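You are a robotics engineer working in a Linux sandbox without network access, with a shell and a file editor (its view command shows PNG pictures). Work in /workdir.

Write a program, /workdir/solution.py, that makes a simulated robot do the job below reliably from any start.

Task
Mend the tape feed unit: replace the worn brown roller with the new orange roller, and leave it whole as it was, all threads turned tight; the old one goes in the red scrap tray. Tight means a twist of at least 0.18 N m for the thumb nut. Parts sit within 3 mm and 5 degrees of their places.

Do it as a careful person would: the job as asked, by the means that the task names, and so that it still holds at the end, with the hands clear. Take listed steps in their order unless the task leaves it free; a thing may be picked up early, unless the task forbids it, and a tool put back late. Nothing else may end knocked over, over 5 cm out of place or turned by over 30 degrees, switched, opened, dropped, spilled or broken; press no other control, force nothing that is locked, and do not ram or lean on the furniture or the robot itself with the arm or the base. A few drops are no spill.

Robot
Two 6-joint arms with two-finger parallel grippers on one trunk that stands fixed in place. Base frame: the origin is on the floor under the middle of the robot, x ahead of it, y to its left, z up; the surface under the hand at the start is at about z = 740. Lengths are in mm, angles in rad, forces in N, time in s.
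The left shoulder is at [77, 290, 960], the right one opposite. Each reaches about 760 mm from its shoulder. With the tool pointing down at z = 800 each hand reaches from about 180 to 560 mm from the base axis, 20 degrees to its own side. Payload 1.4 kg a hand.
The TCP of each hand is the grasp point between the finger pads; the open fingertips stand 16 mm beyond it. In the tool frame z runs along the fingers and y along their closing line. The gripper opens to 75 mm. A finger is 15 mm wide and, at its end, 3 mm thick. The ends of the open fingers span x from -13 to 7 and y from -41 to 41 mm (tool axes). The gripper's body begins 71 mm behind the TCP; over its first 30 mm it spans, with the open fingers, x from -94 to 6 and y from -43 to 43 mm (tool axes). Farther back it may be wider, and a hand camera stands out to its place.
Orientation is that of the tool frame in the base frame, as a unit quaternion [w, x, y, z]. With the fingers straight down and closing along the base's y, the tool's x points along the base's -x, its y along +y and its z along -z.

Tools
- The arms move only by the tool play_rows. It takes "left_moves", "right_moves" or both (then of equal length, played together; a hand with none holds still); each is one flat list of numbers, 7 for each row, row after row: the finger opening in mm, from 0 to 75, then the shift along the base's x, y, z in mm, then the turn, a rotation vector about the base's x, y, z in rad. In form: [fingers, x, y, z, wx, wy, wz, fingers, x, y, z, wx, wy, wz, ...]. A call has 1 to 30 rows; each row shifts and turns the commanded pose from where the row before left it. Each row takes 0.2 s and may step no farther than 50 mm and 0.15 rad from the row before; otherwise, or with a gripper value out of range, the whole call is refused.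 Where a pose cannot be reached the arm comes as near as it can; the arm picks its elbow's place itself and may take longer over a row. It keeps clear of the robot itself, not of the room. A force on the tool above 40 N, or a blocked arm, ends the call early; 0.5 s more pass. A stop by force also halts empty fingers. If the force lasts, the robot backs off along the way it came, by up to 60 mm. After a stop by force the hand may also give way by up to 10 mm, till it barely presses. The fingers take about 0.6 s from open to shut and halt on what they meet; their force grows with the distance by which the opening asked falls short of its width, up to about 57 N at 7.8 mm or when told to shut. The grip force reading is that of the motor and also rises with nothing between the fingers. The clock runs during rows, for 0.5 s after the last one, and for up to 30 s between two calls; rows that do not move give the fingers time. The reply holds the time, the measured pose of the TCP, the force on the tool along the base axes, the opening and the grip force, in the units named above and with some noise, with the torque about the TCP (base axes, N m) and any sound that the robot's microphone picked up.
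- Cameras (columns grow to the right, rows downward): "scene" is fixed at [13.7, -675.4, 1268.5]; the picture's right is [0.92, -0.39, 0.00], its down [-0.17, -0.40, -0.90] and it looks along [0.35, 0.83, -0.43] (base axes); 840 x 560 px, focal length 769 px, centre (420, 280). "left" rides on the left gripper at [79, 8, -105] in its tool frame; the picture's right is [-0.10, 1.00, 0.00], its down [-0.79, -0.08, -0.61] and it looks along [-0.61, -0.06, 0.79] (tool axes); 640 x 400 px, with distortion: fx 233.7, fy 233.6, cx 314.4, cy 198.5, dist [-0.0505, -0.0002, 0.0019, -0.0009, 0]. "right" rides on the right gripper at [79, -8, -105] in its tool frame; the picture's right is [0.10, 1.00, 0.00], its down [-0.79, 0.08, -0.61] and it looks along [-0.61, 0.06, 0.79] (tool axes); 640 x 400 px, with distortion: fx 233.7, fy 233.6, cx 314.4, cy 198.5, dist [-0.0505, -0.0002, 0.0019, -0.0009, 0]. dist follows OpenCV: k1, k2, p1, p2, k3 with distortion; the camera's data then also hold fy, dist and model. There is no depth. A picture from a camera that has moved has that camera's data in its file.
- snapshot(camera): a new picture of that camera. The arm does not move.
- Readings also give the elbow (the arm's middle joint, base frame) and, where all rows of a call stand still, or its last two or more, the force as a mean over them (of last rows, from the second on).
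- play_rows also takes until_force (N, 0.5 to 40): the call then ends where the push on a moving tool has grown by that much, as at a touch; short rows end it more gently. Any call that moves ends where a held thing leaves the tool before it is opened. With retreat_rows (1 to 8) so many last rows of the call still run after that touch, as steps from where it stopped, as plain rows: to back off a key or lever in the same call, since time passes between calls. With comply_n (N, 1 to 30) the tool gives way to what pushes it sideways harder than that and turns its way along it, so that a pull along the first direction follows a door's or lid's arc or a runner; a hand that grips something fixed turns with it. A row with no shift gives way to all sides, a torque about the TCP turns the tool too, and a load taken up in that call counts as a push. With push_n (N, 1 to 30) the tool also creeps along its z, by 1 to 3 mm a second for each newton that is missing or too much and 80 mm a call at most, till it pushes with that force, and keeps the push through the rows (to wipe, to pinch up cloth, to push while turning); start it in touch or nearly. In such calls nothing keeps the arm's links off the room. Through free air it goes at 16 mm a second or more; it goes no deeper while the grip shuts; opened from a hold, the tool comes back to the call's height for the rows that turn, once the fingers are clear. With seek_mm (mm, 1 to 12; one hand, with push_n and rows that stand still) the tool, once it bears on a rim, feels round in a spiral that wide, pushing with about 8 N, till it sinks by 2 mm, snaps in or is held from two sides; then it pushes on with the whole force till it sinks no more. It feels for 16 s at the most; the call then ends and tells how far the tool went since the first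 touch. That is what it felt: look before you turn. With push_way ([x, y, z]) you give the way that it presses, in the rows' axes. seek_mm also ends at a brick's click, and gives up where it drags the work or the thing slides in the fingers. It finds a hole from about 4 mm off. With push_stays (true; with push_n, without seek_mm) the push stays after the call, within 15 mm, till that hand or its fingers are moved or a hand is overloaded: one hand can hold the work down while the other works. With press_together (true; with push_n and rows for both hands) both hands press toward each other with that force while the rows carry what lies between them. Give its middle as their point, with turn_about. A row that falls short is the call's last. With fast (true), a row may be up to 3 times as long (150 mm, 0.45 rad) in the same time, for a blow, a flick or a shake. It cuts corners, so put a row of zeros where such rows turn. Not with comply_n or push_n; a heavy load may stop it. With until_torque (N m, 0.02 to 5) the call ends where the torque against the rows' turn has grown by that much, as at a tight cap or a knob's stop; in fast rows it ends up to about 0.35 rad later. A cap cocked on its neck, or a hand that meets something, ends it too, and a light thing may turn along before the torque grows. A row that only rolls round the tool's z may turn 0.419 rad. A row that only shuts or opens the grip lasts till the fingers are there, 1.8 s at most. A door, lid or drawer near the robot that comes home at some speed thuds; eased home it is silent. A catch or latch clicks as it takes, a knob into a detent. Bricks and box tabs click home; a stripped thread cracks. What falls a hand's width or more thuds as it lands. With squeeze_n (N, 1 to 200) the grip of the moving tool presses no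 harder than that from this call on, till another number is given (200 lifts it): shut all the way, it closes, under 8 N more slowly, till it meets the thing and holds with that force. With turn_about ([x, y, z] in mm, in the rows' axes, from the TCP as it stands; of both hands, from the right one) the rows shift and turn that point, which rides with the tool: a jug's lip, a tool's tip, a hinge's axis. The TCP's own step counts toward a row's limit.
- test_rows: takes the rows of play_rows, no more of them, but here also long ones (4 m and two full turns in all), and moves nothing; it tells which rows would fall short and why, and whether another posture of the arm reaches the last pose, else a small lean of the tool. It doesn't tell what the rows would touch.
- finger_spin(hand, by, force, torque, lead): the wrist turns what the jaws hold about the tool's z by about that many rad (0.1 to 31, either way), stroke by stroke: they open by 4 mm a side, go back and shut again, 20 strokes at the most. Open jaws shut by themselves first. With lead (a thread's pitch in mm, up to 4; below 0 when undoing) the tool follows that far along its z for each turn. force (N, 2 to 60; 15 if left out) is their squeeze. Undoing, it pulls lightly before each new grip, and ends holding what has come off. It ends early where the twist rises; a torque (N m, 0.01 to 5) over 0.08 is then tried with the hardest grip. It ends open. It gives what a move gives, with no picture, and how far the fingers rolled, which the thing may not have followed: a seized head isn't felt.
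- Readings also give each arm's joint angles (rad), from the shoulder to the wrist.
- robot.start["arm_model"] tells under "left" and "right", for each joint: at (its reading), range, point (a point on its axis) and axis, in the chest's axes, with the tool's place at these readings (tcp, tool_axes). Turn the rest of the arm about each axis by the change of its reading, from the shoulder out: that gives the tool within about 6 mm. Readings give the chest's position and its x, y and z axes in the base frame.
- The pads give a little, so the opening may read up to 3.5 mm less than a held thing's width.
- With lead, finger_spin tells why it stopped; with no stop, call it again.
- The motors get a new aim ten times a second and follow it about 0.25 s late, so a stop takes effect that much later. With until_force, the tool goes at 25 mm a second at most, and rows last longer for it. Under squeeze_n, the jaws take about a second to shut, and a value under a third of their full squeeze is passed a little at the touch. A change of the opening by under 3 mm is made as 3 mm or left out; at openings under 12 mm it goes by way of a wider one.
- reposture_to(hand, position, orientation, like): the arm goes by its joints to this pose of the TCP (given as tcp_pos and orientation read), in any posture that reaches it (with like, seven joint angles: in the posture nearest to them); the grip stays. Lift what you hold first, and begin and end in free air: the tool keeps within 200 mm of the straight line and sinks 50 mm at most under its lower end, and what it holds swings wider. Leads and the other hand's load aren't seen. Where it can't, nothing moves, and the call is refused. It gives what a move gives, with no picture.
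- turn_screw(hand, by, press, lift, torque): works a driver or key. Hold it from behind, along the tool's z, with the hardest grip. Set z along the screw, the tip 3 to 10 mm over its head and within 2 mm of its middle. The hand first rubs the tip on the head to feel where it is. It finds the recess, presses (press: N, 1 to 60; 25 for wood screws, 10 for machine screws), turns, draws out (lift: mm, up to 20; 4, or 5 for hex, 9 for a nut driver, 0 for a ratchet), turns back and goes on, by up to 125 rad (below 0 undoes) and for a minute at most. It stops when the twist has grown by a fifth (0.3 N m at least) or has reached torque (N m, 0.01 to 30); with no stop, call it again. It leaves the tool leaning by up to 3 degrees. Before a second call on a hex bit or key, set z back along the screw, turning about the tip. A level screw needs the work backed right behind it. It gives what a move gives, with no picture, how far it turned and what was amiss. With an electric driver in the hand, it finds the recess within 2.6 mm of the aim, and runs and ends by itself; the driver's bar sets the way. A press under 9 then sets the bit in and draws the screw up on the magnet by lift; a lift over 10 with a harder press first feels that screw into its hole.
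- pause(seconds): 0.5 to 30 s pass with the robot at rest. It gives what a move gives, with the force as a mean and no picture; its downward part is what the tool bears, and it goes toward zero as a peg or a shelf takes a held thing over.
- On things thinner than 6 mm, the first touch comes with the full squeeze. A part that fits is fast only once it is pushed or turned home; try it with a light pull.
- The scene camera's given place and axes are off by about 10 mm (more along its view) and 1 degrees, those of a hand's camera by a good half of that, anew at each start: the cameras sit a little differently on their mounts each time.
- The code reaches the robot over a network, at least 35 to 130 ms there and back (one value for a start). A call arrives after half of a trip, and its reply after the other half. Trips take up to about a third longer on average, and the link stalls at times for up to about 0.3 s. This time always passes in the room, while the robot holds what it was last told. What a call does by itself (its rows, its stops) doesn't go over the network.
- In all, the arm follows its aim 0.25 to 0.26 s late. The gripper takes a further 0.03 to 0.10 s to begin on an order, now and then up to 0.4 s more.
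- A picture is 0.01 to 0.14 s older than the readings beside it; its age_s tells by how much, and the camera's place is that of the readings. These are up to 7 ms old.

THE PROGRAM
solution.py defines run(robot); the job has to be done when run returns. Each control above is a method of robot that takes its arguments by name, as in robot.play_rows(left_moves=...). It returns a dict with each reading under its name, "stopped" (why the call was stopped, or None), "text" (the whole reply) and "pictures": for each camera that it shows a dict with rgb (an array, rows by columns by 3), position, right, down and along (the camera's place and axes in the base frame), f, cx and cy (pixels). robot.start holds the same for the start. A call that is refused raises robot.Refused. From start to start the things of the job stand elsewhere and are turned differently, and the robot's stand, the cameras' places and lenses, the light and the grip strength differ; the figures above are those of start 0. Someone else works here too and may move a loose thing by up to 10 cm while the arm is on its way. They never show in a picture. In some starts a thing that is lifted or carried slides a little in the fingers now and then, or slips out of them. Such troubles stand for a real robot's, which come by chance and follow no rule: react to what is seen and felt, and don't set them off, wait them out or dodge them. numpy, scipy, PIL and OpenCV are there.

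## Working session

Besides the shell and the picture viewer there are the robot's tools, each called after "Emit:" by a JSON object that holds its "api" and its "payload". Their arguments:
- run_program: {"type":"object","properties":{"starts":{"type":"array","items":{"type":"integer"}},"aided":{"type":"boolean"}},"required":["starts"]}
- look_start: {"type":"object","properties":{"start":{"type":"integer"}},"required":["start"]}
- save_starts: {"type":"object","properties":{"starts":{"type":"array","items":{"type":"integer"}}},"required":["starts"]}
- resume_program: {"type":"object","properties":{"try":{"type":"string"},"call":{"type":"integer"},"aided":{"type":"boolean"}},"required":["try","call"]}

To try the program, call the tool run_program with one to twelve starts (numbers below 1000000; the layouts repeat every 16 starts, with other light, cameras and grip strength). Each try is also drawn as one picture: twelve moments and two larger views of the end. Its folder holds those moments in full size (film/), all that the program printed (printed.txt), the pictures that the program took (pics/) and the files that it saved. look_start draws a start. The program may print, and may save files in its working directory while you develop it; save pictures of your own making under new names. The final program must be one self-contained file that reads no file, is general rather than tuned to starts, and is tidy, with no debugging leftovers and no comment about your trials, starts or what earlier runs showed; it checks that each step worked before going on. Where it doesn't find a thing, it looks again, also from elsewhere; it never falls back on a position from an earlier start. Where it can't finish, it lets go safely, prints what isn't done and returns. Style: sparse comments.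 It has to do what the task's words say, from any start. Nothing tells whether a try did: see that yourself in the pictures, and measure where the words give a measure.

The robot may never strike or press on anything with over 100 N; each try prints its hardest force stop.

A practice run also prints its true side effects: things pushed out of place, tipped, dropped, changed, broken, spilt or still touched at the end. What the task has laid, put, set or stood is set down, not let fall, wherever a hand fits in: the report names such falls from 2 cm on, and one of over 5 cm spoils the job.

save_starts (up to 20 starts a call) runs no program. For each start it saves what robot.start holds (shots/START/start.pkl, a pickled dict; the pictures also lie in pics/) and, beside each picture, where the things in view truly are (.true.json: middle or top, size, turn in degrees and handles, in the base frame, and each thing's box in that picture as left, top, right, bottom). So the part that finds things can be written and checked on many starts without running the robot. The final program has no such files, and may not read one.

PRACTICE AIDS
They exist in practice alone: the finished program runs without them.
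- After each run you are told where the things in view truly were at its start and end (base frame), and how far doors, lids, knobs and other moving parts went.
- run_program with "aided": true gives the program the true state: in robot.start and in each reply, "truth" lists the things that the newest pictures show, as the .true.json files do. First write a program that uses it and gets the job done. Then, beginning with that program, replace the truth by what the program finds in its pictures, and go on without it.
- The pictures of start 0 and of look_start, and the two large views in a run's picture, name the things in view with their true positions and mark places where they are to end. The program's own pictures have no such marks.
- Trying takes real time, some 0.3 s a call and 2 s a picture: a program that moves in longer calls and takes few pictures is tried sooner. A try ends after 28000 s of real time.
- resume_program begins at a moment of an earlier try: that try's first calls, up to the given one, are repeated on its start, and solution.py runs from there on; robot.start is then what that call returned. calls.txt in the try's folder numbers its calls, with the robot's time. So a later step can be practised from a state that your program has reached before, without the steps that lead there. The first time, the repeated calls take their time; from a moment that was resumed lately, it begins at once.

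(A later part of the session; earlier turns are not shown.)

```bash
cd /workdir; wc -l dev/main.py; sed -n 1,420p dev/main.py
```

```text
1489 dev/main.py
"""Mends the tape feed unit: nuts off, bridge off, rollers swapped, bridge on, nuts tight.

Lengths are in mm, angles in rad. Poses are 4 x 4 matrices. Things are found by fitting their outlines
to the hand cameras' pictures; the unit also serves as the landmark that corrects the arms' readings.
"""
from itertools import permutations

import cv2
import numpy as np
from scipy.ndimage import distance_transform_edt, gaussian_filter1d
from scipy.spatial.transform import Rotation

UP = np.array([0.0, 0.0, 1.0])
TABLE = 740.0
PLATE = TABLE + 40
TRAVEL, CLOSE = PLATE + 85, 28.0
STUD, STUD_TOP, AXLE, AXLE_TOP = 62.0, 47.0, 16.5, 37.0
BRIDGE_SEAT, NUT_SEAT, THREAD_START, PITCH = 30.0, 38.0, 44.0, 1.0

LEAN, LEANS = np.radians(-15), np.radians([-45, -30, -15, 0, 15, 35])
PAD = np.array([-1.0, 0.0, 11.0])
WRIST = np.array([-44.0, 0.0, -130.0])
FINGER = np.array([(6.1, 21.95, -45.8), (6.1, 14.2, -27.4), (5.9, 7.45, -10.5), (5.75, 2.65, 16.8),
                   (5.05, 0.15, 16.9), (-5.25, 0.05, 16.5), (-18.0, 0.05, 2.2), (-49.7, 2.15, -33.1)])
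ARROW = [(-22.05, -2.35), (-22.05, 2.35), (-34.9, 2.35), (-34.9, 5.9), (-46.1, 0), (-34.9, -5.9), (-34.9, -2.35)]
BLOOM = {'white': 0.55, 'pale': 0.3}
CELL = 2.5


class Setback(Exception):
    """A step did not work, but may when tried again."""


class Impasse(Exception):
    """The job cannot be finished."""


# Geometry

def turn(w):
    return Rotation.from_rotvec(w).as_matrix()


def rotvec(R):
    return Rotation.from_matrix(R).as_rotvec()


def pose(p=(0, 0, 0), R=np.eye(3)):
    T = np.eye(4)
    T[:3, :3], T[:3, 3] = R, p
    return T


def upright(p, yaw=0.0):
    return pose(p, turn(yaw * UP))


def inv(T):
    return pose(-T[:3, :3].T @ T[:3, 3], T[:3, :3].T)


def apply(T, X):
    return np.asarray(X) @ T[:3, :3].T + T[:3, 3]


def raised(T, dz):
    return pose(dz * UP) @ T


def yaw_of(T):
    return np.arctan2(-T[0, 1], T[1, 1])


def level(T):
    return upright(T[:3, 3], yaw_of(T))


def wrap(angle):
    return (angle + np.pi) % (2 * np.pi) - np.pi


def apart(A, B):
    return np.linalg.norm(A[:2, 3] - B[:2, 3])


def angle(A, B):
    return np.linalg.norm(rotvec(A[:3, :3] @ B[:3, :3].T))


def grid(*axes):
    return np.stack(np.meshgrid(*axes, indexing='ij'), -1).reshape(-1, len(axes))


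def hand_pose(point, yaw, lean=LEAN):
    """The tool pointing down with its pads at the point."""
    R = turn(yaw * UP) @ np.diag([-1.0, 1, -1]) @ turn([0, lean, 0])
    return pose(point - R @ PAD, R)


def aloft(T):
    """The tool's pose, raised so that it clears the unit."""
    return raised(T, max(TRAVEL - apply(T, PAD)[2], 0))


def tool_pose(part, grasp, T, yaw):
    """Where the tool is when it holds the part at T, turned as near to the yaw as the part's symmetry allows."""
    spin, middle = wrap(yaw - yaw_of(T @ inv(grasp))), apply(T, part.middle)
    return upright(middle, spin if part.round else np.pi * round(spin / np.pi)) @ pose(-middle) @ T @ inv(grasp)


def box_gap(X, box):
    T, low, high = box
    Y = apply(inv(T), X)
    d = np.maximum(low - Y, Y - high)
    return np.linalg.norm(np.maximum(d, 0), axis=-1) + np.minimum(d.max(-1), 0)


def behind(eye, X, low, high):
    d = X - eye + 1e-9
    a, b = (low - eye) / d, (high - eye) / d
    return np.maximum(np.minimum(a, b).max(1), 0) < np.minimum(np.maximum(a, b).min(1), 0.999)


def between(box, eye, X):
    T, low, high = box
    return behind(apply(inv(T), eye), apply(inv(T), X), low, high)


CELLS = np.stack(np.meshgrid(np.arange(110, 680, CELL), np.arange(-620, 620, CELL), indexing='ij'), -1)


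def cell_value(field, X):
    i = np.round((X[..., :2] - CELLS[0, 0]) / CELL).astype(int)
    i = np.clip(i, 0, np.array(field.shape) - 1)
    return field[i[..., 0], i[..., 1]]


# Outlines: for an eye in the thing's frame, a list of (colour layer, points, directions)

def line(a, b, n, margin=None):
    a, b = np.array(a, float), np.array(b, float)
    margin = 0.5 / n if margin is None else margin
    return a + np.linspace(margin, 1 - margin, n)[:, None] * (b - a), np.tile((b - a) / np.linalg.norm(b - a), (n, 1))


def join(pieces):
    return np.vstack([p[0] for p in pieces]), np.vstack([p[1] for p in pieces])


def circle(r, z, at=(0, 0), n=24, sense=1):
    a = np.arange(n) * 2 * np.pi / n
    u = np.c_[np.cos(a), np.sin(a)]
    return np.c_[at + r * u, np.full(n, z)], sense * np.c_[-u[:, 1], u[:, 0], 0 * a]


def drum(eye, r, z0, z1, n=60):
    X, D = circle(r, 0, n=n)
    facing = ((eye - X) * X)[:, :2].sum(1) > 0
    pieces = [(X[facing != seen] + z * UP, D[facing != seen] * (sense if seen else -sense))
              for z, seen, sense in ((z1, eye[2] > z1, 1), (z0, eye[2] < z0, -1))]
    count = int(np.ceil(n * (z1 - z0) / (2 * np.pi * r) * np.linalg.norm(eye[:2]) / np.linalg.norm(eye)))
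    for i in np.flatnonzero(facing != np.roll(facing, 1)):
        top, bottom = X[i] + z1 * UP, X[i] + z0 * UP
        pieces.append(line(top, bottom, count) if facing[i] else line(bottom, top, count))
    return join(pieces)


def clear_of(eye, piece, r, z0, z1):
    """The points that show neither before nor behind the drum."""
    X, D = piece
    ray = (X - eye) / np.linalg.norm(X - eye, axis=1)[:, None]
    P = X[:, None] + np.arange(-25, 25.1, 0.5)[:, None] * ray[:, None]
    keep = ~((np.hypot(P[..., 0], P[..., 1]) < r) & (P[..., 2] > z0) & (P[..., 2] < z1)).any(1)
    return X[keep], D[keep]


def face(eye, r, height, n, sense=1):
    """A circle on that end of a round part which shows, if one shows well enough."""
    rise = (eye[2] - height / 2) / np.linalg.norm(eye)
    X, D = circle(r, height * (rise > 0), n=n, sense=sense * np.sign(rise))
    return (X, D) if abs(rise) > 0.45 else (X[:0], D[:0])


def block(eye, a, b, z0, z1, n=30, margin=0.05):
    c = [(a, -b), (a, b), (-a, b), (-a, -b)]
    z = np.where([eye[0] > a, eye[1] > b, eye[0] < -a, eye[1] < -b], z0, z1)
    return join([line((*c[i], z[i]), (*c[(i + 1) % 4], z[i]), n, margin) for i in range(4)])


def fingers_outline(opening):
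    counts = [8, 8, 8, 2, 4, 10, 10]
    X, D = join([line(FINGER[i], FINGER[i + 1], n, 0.3 if n == 2 else None) for i, n in enumerate(counts)])
    X[:, 1] += opening / 2
    return lambda eye: [('dark', np.vstack([X, X * [1, -1, 1]]), np.vstack([D, D * [-1, 1, -1]]))]


# Things

class Thing:
    """Its frame lies in the middle of its underside, with y along its length."""
    tilts, profile, tints, wobble = (0,), None, None, 0.0

    def __init__(self, name):
        self.name, self.round, self.middle = name, self.width == self.length, self.height / 2 * UP
        self.hull = np.vstack([circle(r, z)[0] for r, z in self.profile]) if self.round else self.corners()
        self.pose, self.seat, self.entry = None, None, None
        self.mounted = self.lost = False

    def loose_outline(self, eye):
        return self.outline(eye)

    def box(self):
        half = np.array([self.width, self.length, 0]) / 2
        return self.pose, -half, half + self.height * UP

    def corners(self):
        return grid([-self.width / 2, self.width / 2], [-self.length / 2, self.length / 2], [0, self.height])

    def footing(self):
        """The point under its middle that is as low as its lowest."""
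        return np.r_[apply(self.pose, self.middle)[:2], apply(self.pose, self.hull)[:, 2].min()]

    def stands(self):
        return self.pose[2, 2] > 0.998

    def resting(self, R):
        """Its pose, turned by R, on a footing at the origin."""
        return pose((*-(R @ self.middle)[:2], -(self.hull @ R[2]).min()), R)

    def ways_to_rest(self):
        return [self.resting(turn(yaw * UP) @ turn([0, np.radians(tilt), 0]))
                for tilt in self.tilts for yaw in (np.arange(12) * np.pi / 6 if tilt % 180 else [0])]

    def has_tint(self, view, T):
        low, high = self.tints
        tint = view.tint(T, circle(*self.tint_ring)[0])
        return np.all((tint > low) & (tint < high))

    def stamp(self, yaw, margin):
        reach = np.ceil((np.hypot(self.width, self.length) / 2 + 15) / CELL)
        axis = np.arange(-reach, reach + 1) * CELL
        X = grid(axis, axis, [0]) @ turn(yaw * UP)
        if self.round:
            inside = np.linalg.norm(X, axis=1) < self.width / 2 + margin
        else:
            inside = (abs(X[:, 0]) < self.width / 2 + margin) & (abs(X[:, 1]) < self.length / 2 + margin)
        return inside.reshape(len(axis), -1).astype(np.float32)


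class Unit(Thing):
    """Its frame lies on top of the plate, and the red arrow points along -x."""
    width, length, height, layer = 100, 170, 0, 'white'

    def outline(self, eye):
        arrow = join([line((*ARROW[i], 0), (*ARROW[(i + 1) % 7], 0), n, 0.25 if n > 1 else 0.5)
                      for i, n in enumerate([1, 4, 1, 4, 4, 1, 4])])
        X, D = block(eye, 44, 84.65, -40, -40)
        keep = (abs(X[:, 1]) > 62) & (abs(X[:, 0]) > 14)
        feet = [(X[keep], D[keep])]
        for y in (-96.85, 96.85):
            X, D = block(eye - [0, y, 0], 12.05, 10, -40, -36.4, 6)
            X[:, 1] += y
            keep = (abs(X[:, 1]) > 87) & ~behind(eye, X, (-47, -84, -40), (47, 84, 0))
            feet.append((X[keep], D[keep]))
        X, D = join(feet)
        keep = ~behind(eye, X, (-52, -87, -7), (52, 87, 1))
        screws = [circle(1.55, 2.3, at, 6) for at in grid([-35.95, 35.95], [-72.9, 72.9])]
        pieces = dict(white=block(eye, 50.1, 84.85, -6, 0), red=arrow, dark=join(screws + [(X[keep], D[keep])]))
        fittings = [((-15, -77, 29), (15, 77, 40)), ((-17, -33, 0), (17, 33, 30))]
        for y in (-STUD, STUD):
            fittings += [((-14, y - 14, 38), (14, y + 14, 60)), ((-8, y - 8, 0), (8, y + 8, 30))]
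        outline = []
        for layer, (X, D) in pieces.items():
            shown = ~np.any([behind(eye, X, *box) for box in fittings], 0)
            outline.append((layer, X[shown], D[shown]))
        return outline


class Tray(Thing):
    width, length, height, layer = 110, 130, 35, 'red'
    tints, tint_ring = [(0.3, -0.15), (1.5, 0.17)], (42, 5)

    def outline(self, eye):
        return [('red', *block(eye, 55, 65, 35, 35, 15, 0.15))]


class Part(Thing):
    """A thing that is handled. A grasp is its pose in the tool's frame."""
    reversible = True

    def __init__(self, name, tints=None):
        super().__init__(name)
        self.tints, self.opening = tints or self.tints, self.width + 15
        self.grasp = inv(hand_pose(self.grip * UP, np.pi / 2))

    def span(self, grasp):
        return self.height if abs(grasp[1, 2]) > 0.8 else self.width

    def upright_lean(self, grasp):
        """The lean of the hand that would stand it up."""
        axis = -grasp[:3, 2] if self.reversible and grasp[2, 2] > 0 else grasp[:3, 2]
        return None if abs(axis[1]) > 0.6 else np.arctan2(axis[0], -axis[2])

    def grip_pose(self, yaw, lean):
        """The tool's pose for a grip, at the nearest yaw that suits the way it lies."""
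        if not self.round:
            return self.pose @ hand_pose(self.grip * UP, np.copysign(np.pi / 2, wrap(yaw - yaw_of(self.pose))), lean)
        if self.stands():
            return hand_pose(apply(self.pose, self.grip * UP), yaw, lean)
        if self.pose[2, 2] > -0.99:
            yaw += wrap(4 * (np.arctan2(self.pose[1, 2], self.pose[0, 2]) - yaw)) / 4
        return hand_pose(np.maximum(apply(self.pose, self.middle), self.footing() + 11 * UP), yaw, lean)


class Bridge(Part):
    width, length, height, layer, grip, squeeze = 26, 150, 8, 'white', 6, 40
    tints, tint_ring, wobble = [(-0.3, -0.25), (0.35, 0.32)], (10, 8), 0.08

    def ways_to_rest(self):
        return [self.resting(turn([pitch, 0, 0])) for pitch in (0, 0.13, -0.13, 0.26, -0.26, 0.4, -0.4)]

    def outline(self, eye):
        X, D = circle(12.6, 8, n=36)
        X[:, 1] += 61.7 * np.sign(X[:, 1].round(6))
        sides = [line((12.6, -STUD, 8), (12.6, STUD, 8), 25), line((-12.6, STUD, 8), (-12.6, -STUD, 8), 25)]
        return [('pale', *join([(X, D), *sides, self.holes(eye)[0][1:]]))]

    def holes(self, eye):
        holes = [circle(r, 8, (0, side * y), 12, -1) for r, y in ((3.65, STUD), (4.5, AXLE)) for side in (-1, 1)]
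        return [('pale', *join(holes))]


class Roller(Part):
    width, length, height, layer, grip, squeeze = 31, 31, 22, 'red', 11, 30
    tilts, profile, tint_ring = (0, 90), [(15.75, 0), (15.75, 22)], (12, 20)

    def outline(self, eye):
        return [('warm', *join([drum(eye, 15.75, 1.5, 20.6), face(eye, 8, 22, 24, -1)]))]


class Nut(Part):
    width, length, height, layer, grip, squeeze = 25, 25, 16, 'brass', 12.5, 40
    tilts, profile, reversible = (0, 45, 90, 180), [(7, 0), (12.5, 5.4), (12.5, 16)], False
    tints, tint_ring = [(-0.8, 0.12), (0.6, 3)], (11, 7)

    def outline(self, eye):
        return [('yellow', *drum(eye, 12.45, 5.4, 15.8)), ('dark', *face(eye, 3.2, 16, 16))]

    def loose_outline(self, eye):
        """On the table the nut mirrors the green, and stands out only by its lack of blue."""
        head, collar = (12.55, 5.4, 15.8), (7, 0, 5.4)
        shape = join([clear_of(eye, drum(eye, *head), *collar), clear_of(eye, drum(eye, *collar, 36), *head)])
        return [('brass', *shape), ('dark', *face(eye, 3.1, 16, 32))]


# Vision

class Fit:
    """Seen is the share of the outline that shows, match the share of that on an edge, main that of its first layer."""

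    def __init__(self, pose, match=0.0, main=0.0, seen=0.0, strain=0.0):
        self.pose, self.match, self.main, self.seen, self.merit = pose, match, main, seen, match - 0.01 * strain


class View:
    """One picture. Poses are in the camera's frame, except where place (the camera's own pose) is used."""

    def __init__(self, picture):
        self.picture, self.place = picture, None
        self.sighted = self.load_seen = False
        self.rgb = picture['rgb'].astype(np.float32)
        r, g, b = np.moveaxis(self.rgb, 2, 0)
        self.layers = dict(white=0.7 * r + 0.3 * b, pale=2 * r - 1.2 * g, red=r - g, warm=r - b, yellow=(r + g) / 2 - b,
                           dark=-(r + 2 * g + b) / 4, brass=150 * (np.maximum(r, g) - b) / (np.maximum(r, g) + 15))
        self.hidden = np.zeros(r.shape, np.uint8)

    def project(self, X):
        p = self.picture
        x, y = np.moveaxis(np.clip(X[..., :2] / np.maximum(X[..., 2:], 1e-3), -4, 4), -1, 0)
        k1, k2, p1, p2, k3 = p.get('dist', np.zeros(5))
        r2 = np.minimum(x * x + y * y, 4.2)
        k = 1 + r2 * (k1 + r2 * (k2 + r2 * k3))
        return np.stack([p['f'] * (x * k + 2 * p1 * x * y + p2 * (r2 + 2 * x * x)) + p['cx'],
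                         p.get('fy', p['f']) * (y * k + p1 * (r2 + 2 * y * y) + 2 * p2 * x * y) + p['cy']], -1)

    def cover(self, mask, X, hull=True):
        u = np.round(self.project(X)).astype(np.int32)
        u = cv2.convexHull(u) if hull else u
        cv2.fillPoly(mask, [u], 1)
        cv2.polylines(mask, [u], True, 1, 5)
        return mask

    def hide_hand(self, tool, opening):
        finger = np.vstack([(7, 31, -72), (7, 31, -57), (6.5, 27, -53), FINGER, (-85, 0, -60), (-40, 0, -72)])
        for side in (1, -1):
            self.cover(self.hidden, apply(tool, (finger + [0, opening / 2, 0]) * [1, side, 1]), hull=False)
        half = max(opening / 2 + 31, 47)
        self.cover(self.hidden, apply(tool, grid([7], [-half, half], [-57, -110])))

    @staticmethod
    def pixel(image, u):
        i = np.clip(np.round(u).astype(int), 0, [image.shape[1] - 1, image.shape[0] - 1])
        return image[i[..., 1], i[..., 0]]

    def shown(self, u, mask):
        return (u > 4).all(-1) & (u < np.array(mask.shape[::-1]) - 5).all(-1) & (self.pixel(mask, u) == 0)

    def normals(self, T, X, D):
        u = self.project(apply(T, X))
        t = self.project(apply(T, X + 0.2 * D)) - u
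        t /= np.linalg.norm(t, axis=1)[:, None] + 1e-9
        return u, np.c_[-t[:, 1], t[:, 0]]

    def edges(self, layer, u, n, reach):
        """The steepest fall of the layer along each normal."""
        d = np.arange(-reach - 2, reach + 2.01, 0.25)
        P, t = u[:, None] + d[:, None] * n[:, None], np.c_[n[:, 1], -n[:, 0]][:, None]
        profile = sum(cv2.remap(self.layers[layer], (P + k * t).astype(np.float32), None, cv2.INTER_LINEAR,
                                borderMode=cv2.BORDER_REPLICATE) for k in (-1, 0, 1)) / 3
        fall, d = -4 * gaussian_filter1d(profile, 2.5, axis=1, order=1)[:, 7:-7], d[7:-7]
```

```bash
cd /workdir; sed -n 420,800p dev/main.py
```

```text
        fall, d = -4 * gaussian_filter1d(profile, 2.5, axis=1, order=1)[:, 7:-7], d[7:-7]
        peak = (fall[:, 1:-1] >= fall[:, :-2]) & (fall[:, 1:-1] > fall[:, 2:])
        merit = np.where(peak, (fall * np.exp(-0.5 * (d / reach) ** 2))[:, 1:-1], -1)
        i = merit.argmax(1) + 1
        a, b, c = (fall[np.arange(len(u)), i + k] for k in (-1, 0, 1))
        offset = d[i] + 0.125 * np.clip((a - c) / np.minimum(a - 2 * b + c, -1e-6), -1, 1) + BLOOM.get(layer, 0)
        return u + offset[:, None] * n, (merit.max(1) > 0) & (b > 5)

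    def best_shift(self, outline, T, shifts, mask):
        score = np.zeros(len(shifts))
        for layer, X, D in outline(inv(T)[:3, 3]):
            slope = np.stack(np.gradient(cv2.GaussianBlur(self.layers[layer], (0, 0), 2))[::-1], -1)
            u = self.project(apply(T, X) + shifts[:, None])
            fall = -(self.pixel(slope, u) * self.normals(T, X, D)[1]).sum(-1)
            score += (np.clip(fall, -4, 8) * self.shown(u, mask)).sum(1)
        return shifts[score.argmax()]

    def fit(self, outline, A, B, spread, shifts=None, reaches=(5, 3, 2, 2), mask=None, swell=0.2, within=0.8):
        """Fits A @ step @ B to the picture. Spread is the expected size of the step; shifts are tried first."""
        mask = self.hidden if mask is None else mask
        spread, x = np.r_[spread, swell], np.zeros(7)
        if shifts is not None:
            x[:3] = self.best_shift(outline, A @ B, shifts @ A[:3, :3].T, mask) @ A[:3, :3] / spread[:3]

        def place(x):
            return A @ pose(x[:3] * spread[:3], turn(x[3:6] * spread[3:6])) @ B

        def miss(x):
            return ((self.project(apply(place(x), X)) - edge) * normal).sum(1) + first * x[6] * swell

        for reach in reaches:
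            T, found, shown = place(x), [], []
            for k, (layer, X, D) in enumerate(piece for piece in outline(inv(T)[:3, 3]) if len(piece[1])):
                u, normal = self.normals(T, X, D)
                edge, ok = self.edges(layer, u, normal, reach)
                shown.append(self.shown(u, mask))
                ok &= shown[-1]
                found.append((X[ok], edge[ok], normal[ok], np.full(ok.sum(), k == 0)))
            X, edge, normal, first = (np.concatenate(column) for column in zip(*found))
            if len(X) < 12:
                return Fit(T)
            for _ in range(4):
                r = miss(x)
                J = np.array([(miss(x + 1e-3 * d) - r) * 1e3 for d in np.eye(7)]).T
                w = min(6, 16 / reach) / (1 + (5 * r / reach) ** 2)
                x = x - np.linalg.solve(J.T @ (w[:, None] * J) + np.eye(7), J.T @ (w * r) + x)
        hit, all_shown = abs(miss(x)) < within, np.concatenate(shown)
        return Fit(place(x), hit.sum() / all_shown.sum(), hit[first].sum() / max(shown[0].sum(), 1), all_shown.mean(),
                   x[:6] @ x[:6] + min(x[6] ** 2, 4))

    def from_above(self, z, mask):
        """The picture laid onto the cells at height z: pixels, and which of them show."""
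        u = self.project(apply(inv(self.place), np.dstack([CELLS, np.full(CELLS.shape[:2], z)])))
        return u, self.shown(u, mask)

    def dark_spots(self):
        """For each pixel, how much darker it is than all of a ring round it."""
        depths = []
        for r in (4, 6, 9, 13):
            image = cv2.GaussianBlur(self.layers['pale'], (0, 0), r / 4)
            ring = cv2.circle(np.zeros((2 * r + 1, 2 * r + 1), np.uint8), (r, r), r, 1)
            depths.append(cv2.erode(image, ring) - image)
        return cv2.GaussianBlur(np.maximum(np.max(depths, 0), 0), (0, 0), 1) * (self.hidden == 0)

    def rows_of_holes(self, count=4):
        """Poses of the bridge's top for which three dark spots in a line, or better four, would be its holes."""
        depth, p = self.dark_spots(), self.picture
        rows, columns = np.nonzero((depth == cv2.dilate(depth, np.ones((7, 7)))) & (depth > 8))
        u = np.c_[columns, rows][np.argsort(-depth[rows, columns])[:40]].astype(float)
        if len(u) < 3:
            return []
        lens = np.array([[p['f'], 0, p['cx']], [0, p.get('fy', p['f']), p['cy']], [0, 0, 1]])
        rays = np.c_[cv2.undistortPoints(u[:, None], lens, np.array(p.get('dist', np.zeros(5))))[:, 0], np.ones(len(u))]
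        trios = np.array(list(permutations(range(len(u)), 3)))
        a, b, c = rays[trios].swapaxes(0, 1)
        normal = np.cross(a, c)
        outer = a * (np.cross(b, c) * normal).sum(1, keepdims=True) / (2 * AXLE)
        inner = c * (np.cross(a, b) * normal).sum(1, keepdims=True) / (STUD - AXLE)
        span = np.linalg.norm(inner - outer, axis=1, keepdims=True) + 1e-12
        along = (inner - outer) / span
        middle = inner * (STUD + AXLE) / span - AXLE * along
        score = self.pixel(depth, u)[trios].min(1)
        score += self.pixel(cv2.dilate(depth, np.ones((7, 7))), self.project(middle + STUD * along))
        middle, along = apply(self.place, middle), along @ self.place[:3, :3].T
        fair = (abs((b * normal).sum(1)) * p['f'] < 2.5 * np.linalg.norm(normal, axis=1)) & (abs(along[:, 2]) < 0.6)
        fair &= (outer[:, 2] > 0) & (inner[:, 2] > 0) & (abs(middle[:, 2] - PLATE - 15) < 65)
        return [pose(middle[i], turn(np.arctan2(-along[i, 0], along[i, 1]) * UP) @ turn([np.arcsin(along[i, 2]), 0, 0]))
                for i in np.flatnonzero(fair)[np.argsort(-score[fair])[:count]]]

    def green(self, u):
        r, g, b = np.moveaxis(self.pixel(cv2.GaussianBlur(self.rgb, (0, 0), 1.5), u), -1, 0)
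        return (g - r > 0.12 * g + 3) & (g > b)

    def tint(self, T, X):
        """Redness and yellowness at those of the points that show."""
        u = self.project(apply(T, X))
        u = u[self.shown(u, self.hidden)]
        if len(u) < len(X) / 3:
            return np.full(2, np.nan)
        r, g, b = np.median(self.pixel(self.rgb, u), 0)
        return np.array([r - g, g - b]) / np.clip(r, 30, 190)

    def blobs(self, thing, z, mask, on_green, count=6):
        """Poses at height z where a patch of the thing's size stands out in the thing's colour."""
        u, shown = self.from_above(z, mask)
        shown = shown.astype(np.float32)
        image, green = self.pixel(self.layers[thing.layer], u) * shown, self.green(u) * shown
        yaws = [0.0] if thing.round else np.radians(np.arange(-90, 90, 7.5))
        scores = []
        for yaw in yaws:
            core, rim = thing.stamp(yaw, 0), thing.stamp(yaw, 14) - thing.stamp(yaw, 3)
            in_core, core_shown = (cv2.filter2D(a, -1, core / core.sum()) for a in (image, shown))
            in_rim, rim_green, rim_shown = (cv2.filter2D(a, -1, rim / rim.sum()) for a in (image, green, shown))
            fair = (core_shown > 0.45) & (rim_shown > 0.3) & (rim_green >= on_green * rim_shown)
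            scores.append(fair * (in_core / (core_shown + 0.05) - in_rim / (rim_shown + 0.05)))
        score, best = np.max(scores, 0), np.argmax(scores, 0)
        for _ in range(count):
            i = np.unravel_index(score.argmax(), score.shape)
            if score[i] < 15:
                return
            yield upright((*CELLS[i], z), yaws[best[i]])
            score[np.linalg.norm(CELLS - CELLS[i], axis=2) < 0.8 * thing.width] = 0


# The robot

class Arm:
    """Kinematics, to tell beforehand which poses can be reached."""

    def __init__(self, start, name):
        model, chest = start['arm_model'][name], np.array(start['chest position'])
        self.live = np.ptp(model['range'], axis=1) > 0
        self.at, self.range, self.axis = (np.array(model[key])[self.live] for key in ('at', 'range', 'axis'))
        self.point = np.array(model['point'])[self.live] + chest
        self.tool = pose(model['tcp'] + chest, Rotation.from_matrix(np.transpose(model['tool_axes'])).as_matrix())

    def forward(self, q):
        R, t, axes, points = np.tile(np.eye(3), (len(q), 1, 1)), np.zeros((len(q), 3)), [], []
        for i, (axis, point) in enumerate(zip(self.axis, self.point)):
            axes.append(R @ axis)
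            points.append(R @ point + t)
            R = R @ turn(np.outer(q[:, i] - self.at[i], axis))
            t = points[-1] - R @ point
        return R @ self.tool[:3, 3] + t, R @ self.tool[:3, :3], np.stack(axes, 1), np.stack(points, 1)

    def solve(self, T):
        """The joint angles for each pose, and how far they stay from their limits; below 0 it is out of reach."""
        d, d0 = T[:, :2, 3] - self.point[0, :2], self.point[3, :2] - self.point[0, :2]
        q = np.tile([0, 0.5, 1.8, 0.9, 1.57, 0], (len(T), 1))
        q[:, 0] = self.at[0] + self.axis[0, 2] * (np.arctan2(d[:, 1], d[:, 0]) - np.arctan2(d0[1], d0[0]))
        _, R, axes, _ = self.forward(q)
        q[:, 5] = (rotvec(T[:, :3, :3] @ R.swapaxes(1, 2)) * axes[:, 5]).sum(1)
        for _ in range(9):
            p, R, axes, points = self.forward(q)
            error = np.c_[(T[:, :3, 3] - p) / 300, rotvec(T[:, :3, :3] @ R.swapaxes(1, 2))]
            J = np.concatenate([np.cross(axes, p[:, None] - points) / 300, axes], 2)
            step = np.linalg.solve(J @ J.swapaxes(1, 2) + 1e-4 * np.eye(6), J @ error[..., None])
            q = q + np.clip(step[..., 0], -0.5, 0.5)
        margin = np.minimum(q - self.range[:, 0], self.range[:, 1] - q).min(1)
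        return q, np.where(np.linalg.norm(error, axis=1) < 2e-3, margin, -1)


def camera_pose(picture):
    axes = np.array([picture['right'], picture['down'], picture['along']]).T
    return pose(picture['position'], Rotation.from_matrix(axes).as_matrix())


def hand_points(opening):
    """Points on the fingers, the body and the camera, in the tool's frame."""
    edge = np.vstack([line(a, b, 5, 0)[0] for a, b in zip(FINGER[:-1], FINGER[1:])])
    outer = np.c_[edge[:, 0], np.interp(edge[:, 2], FINGER[:4, 2], FINGER[:4, 1]), edge[:, 2]]
    finger = np.vstack([edge, outer, grid([6, -25, -55], [31], [-55, -72])]) + [0, opening / 2, 0]
    body = grid([-94, -75, -55], [-43, -20, 0, 20, 43], [-50, -100])
    camera, wrist = grid([40, 70, 100], [-28, 0, 28], [-85, -120]), grid([-80, -10], [-35, 35], [-140, -180])
    return np.vstack([finger, finger * [1, -1, 1], body, camera, wrist])


class Hand:
    """All poses given and taken are true ones; shift and tilt lead from the arm's readings to those."""

    def __init__(self, robot, name):
        self.robot, self.name, self.side = robot, name, 1 if name == 'left' else -1
        self.arm = Arm(robot.start, name)
        self.shift, self.tilt = np.zeros(3), np.eye(3)
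        self.note(robot.start)
        self.aim, self.opening = self.reading, float(np.clip(self.width, 0, 75))
        self.mount = inv(camera_pose(robot.start['pictures'][name])) @ self.reading
        self.tool, self.short, self.barred = None, False, []
        self.part, self.grasp, self.holding = None, None, False
        self.rest_pose = hand_pose(np.array([300, 380 * self.side, 970]), 0, 0)

    def note(self, reply):
        w, x, y, z = reply[self.name + '_orientation']
        self.reading = pose(reply[self.name + '_tcp_pos'], Rotation.from_quat([x, y, z, w]).as_matrix())
        self.width = reply[self.name + '_grip_width']
        self.joints = np.array(reply[self.name + '_joint angles'])[self.arm.live]
        self.push, self.torque = reply[self.name + '_wrist_force'][2], reply[self.name + '_wrist_torque'][2]

    def to_true(self, T):
        R = self.tilt @ T[:3, :3]
        return pose(apply(T, WRIST) + self.shift - R @ WRIST, R)

    def to_reading(self, T):
        R = self.tilt.T @ T[:3, :3]
        return pose(apply(T, WRIST) - self.shift - R @ WRIST, R)

    def pose(self):
        return self.to_true(self.reading)

    def correct(self, T):
        self.shift, self.tilt = apply(T, WRIST) - apply(self.reading, WRIST), T[:3, :3] @ self.reading[:3, :3].T

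    def margin(self, poses):
        return self.arm.solve(np.array([self.to_reading(T) for T in poses]))[1]

    def unwound(self, yaw):
        middle = -self.side * np.pi / 4
        return middle + wrap(yaw - middle)

    def calibrate(self, view):
        """Finds the tool in the camera's frame from the outline of the open fingers."""
        across = np.arange(-14, 14.1, 1.5)
        fit = view.fit(fingers_outline(self.width), np.eye(4), self.mount, [4, 4, 9, 0.007, 0.007, 0.007],
                       grid(across, across, np.arange(-24, 31, 3)), swell=0.3)
        if fit.match > 0.85:
            self.tool = fit.pose
        return self.tool is not None

    def picture(self):
        picture = self.robot.snapshot(camera=self.name)['pictures'][self.name]
        self.reading = camera_pose(picture) @ self.mount
        return picture

    def play(self, steps, **options):
        """Plays (opening, pose) rows, where a pose of None stands still. Tells whether the call was stopped."""
        for first in range(0, len(steps), 30):
            rows, aim = [], self.aim
            for opening, T in steps[first:first + 30]:
                T = aim if T is None else self.to_reading(T)
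                rows += [opening, *(T[:3, 3] - aim[:3, 3]), *rotvec(T[:3, :3] @ aim[:3, :3].T)]
                aim = T
            try:
                reply = self.robot.play_rows(**{self.name + '_moves': [round(float(v), 5) for v in rows]}, **options)
            except self.robot.Refused as refusal:
                raise Setback(f'a move was refused ({refusal})') from None
            self.note(reply)
            self.short = any('out of reach' in key for key in reply)
            self.aim, self.opening = self.reading if reply['stopped'] or self.short else aim, opening
            if self.holding and (self.width < self.span() - 7 or 'left the tool' in (reply['stopped'] or '')):
                self.holding, self.part.pose, self.part.lost = False, self.load_pose(), True
                raise Setback(f'the {self.part.name} slipped out of the fingers')
            if reply['stopped'] or self.short:
                return bool(reply['stopped'])
        return False

    def way(self, goals, step, turn_step=0.135):
        A, poses = self.to_true(self.aim), []
        for B in goals:
            spin = (self.unwound(yaw_of(B)) - self.unwound(yaw_of(A))) * UP
            d, w = B[:3, 3] - A[:3, 3], rotvec(turn(-spin) @ B[:3, :3] @ A[:3, :3].T)
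            n = int(np.ceil(max(np.linalg.norm(d) / step, (abs(spin[2]) + np.linalg.norm(w)) / turn_step, 1e-9)))
            poses += [pose(A[:3, 3] + d * t, turn(spin * t) @ turn(w * t) @ A[:3, :3]) for t in np.arange(1, n + 1) / n]
            A = B
        return poses

    def move(self, *goals, step=35, opening=None):
        """A move through free air. The aim is drawn toward the reading, so that errors after stops die away."""
        opening = self.opening if opening is None else opening
        if self.play([(opening, T) for T in self.way(goals, step)]):
            raise Setback(f'the {self.name} hand met something')
        miss = np.linalg.norm(self.pose()[:3, 3] - goals[-1][:3, 3])
        if miss > 25 or self.short and (miss > 6 or angle(self.pose(), goals[-1]) > 0.1):
            self.barred.append(goals[-1])
            raise Setback(f'the {self.name} hand fell short')
        lag = self.reading[:3, 3] - self.aim[:3, 3], rotvec(self.reading[:3, :3] @ self.aim[:3, :3].T)
        self.aim = pose(self.aim[:3, 3] + 0.3 * lag[0], turn(0.3 * lag[1]) @ self.aim[:3, :3])

    def route(self, goal):
        """Straight to the goal where the arm can follow that line, else by its joints."""
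        if self.margin(self.way([goal], 35)).min() > 0.03:
            return [goal]
        end = self.arm.solve(self.to_reading(goal)[None])[0][0]
        points, turns, _, _ = self.arm.forward(np.linspace(self.joints, end, 9)[1:-1])
        return [aloft(self.to_true(pose(p, R))) for p, R in zip(points, turns)] + [goal]

    def travel(self, goal, opening=None):
        here = self.pose()
        if apart(here, goal) < 15 and abs(wrap(yaw_of(goal) - yaw_of(here))) < 0.3:
            return self.move(goal, opening=opening)
        if aloft(here)[2, 3] > here[2, 3] + 5:
            self.move(aloft(here))
        self.move(*self.route(aloft(goal)), goal, opening=opening)

    def sink(self, depth, step=3.0, give=3.5):
        """Goes down step by step till the hand bears on something, by its lag and its push. Tells whether it does."""
        start, push, aim = self.pose()[2, 3], self.push, self.to_true(self.aim)
        for d in np.arange(step, depth + step, step):
            stopped = self.play([(self.opening, raised(aim, -d))])
            sunk = start - self.pose()[2, 3]
            if stopped or d - sunk + (self.push - push) / 4 > give:
                self.play([(self.opening, raised(aim, -sunk - 1))])
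                return True
        return False

    def pull(self, height):
        """Goes up, and tells how far the hand has followed."""
        start = self.pose()[2, 3]
        aim = self.to_true(self.aim)
        self.play([(self.opening, T) for T in self.way([raised(aim, start + height - aim[2, 3])], 5)], until_force=30)
        return self.pose()[2, 3] - start

    def comes_free(self):
        return self.pull(13) > 5.5

    def rest(self):
        if apart(self.pose(), self.rest_pose) > 40:
            self.travel(self.rest_pose)

    def prepare(self, part):
        self.part, self.grasp = part, part.grasp

    def span(self):
        return self.part.span(self.grasp)

    def barely_holds(self):
        return apply(inv(self.grasp), PAD)[2] > self.part.height + 2.5

    def load_pose(self):
        return self.pose() @ self.grasp

    def pose_for(self, T, yaw):
        return tool_pose(self.part, self.grasp, T, yaw)

    def shut(self, before=(), squeeze=None):
        squeeze = self.part.squeeze if squeeze is None else squeeze
        if self.play([*before, (0, None)], squeeze_n=squeeze, fast=bool(before)) or abs(self.width - self.span()) > 4:
            self.release()
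            self.part.lost, self.part.mounted = True, False
            raise Setback(f'the fingers missed the {self.part.name}')

    def release(self):
        if self.holding:
            self.holding, self.part.pose = False, self.load_pose()
        self.play([(self.part.opening, None)])

    def arc(self, T, start, end, rise=0.0):
        """Rows that turn the hand about the part at T."""
        n = int(np.ceil(abs(end - start) / 0.42))
        return [self.pose_for(raised(T, rise * t), start + (end - start) * t) for t in np.arange(1, n + 1) / n]


# The job

class Job:
    def __init__(self, robot):
        self.hands = [Hand(robot, 'left'), Hand(robot, 'right')]
        self.table, self.room = np.zeros(CELLS.shape[:2], bool), None
        self.unit, self.tray, self.bridge = Unit('tape feed unit'), Tray('scrap tray'), Bridge('bridge')
        self.new = Roller('orange roller', [(0.29, 0.15), (1.2, 0.7)])
        self.worn = Roller('worn roller', [(0.08, 0.08), (0.4, 0.4)])
        self.nuts = [Nut('thumb nut'), Nut('thumb nut')]
        self.parts = [self.new, self.worn, self.bridge, *self.nuts]
        self.setbacks, self.dice = 0, np.random.default_rng(0)

    def other(self, hand):
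        return self.hands[hand is self.hands[0]]

    # Seeing

    def look(self, hand):
        """Takes a picture, and sets the hand's pose and the place of its load right by it."""
        view = View(hand.picture())
        if hand.tool is None and not hand.calibrate(view):
            return None
        view.hide_hand(hand.tool, hand.width)
        if hand.holding:
            self.check_load(hand, view)
            view.cover(view.hidden, apply(hand.tool @ hand.grasp, hand.part.corners()))
        view.sighted = self.unit.pose is not None and apart(hand.pose(), self.unit.pose) < 175 and self.sight(hand, view)
        view.place = hand.pose() @ inv(hand.tool)
        return view
```

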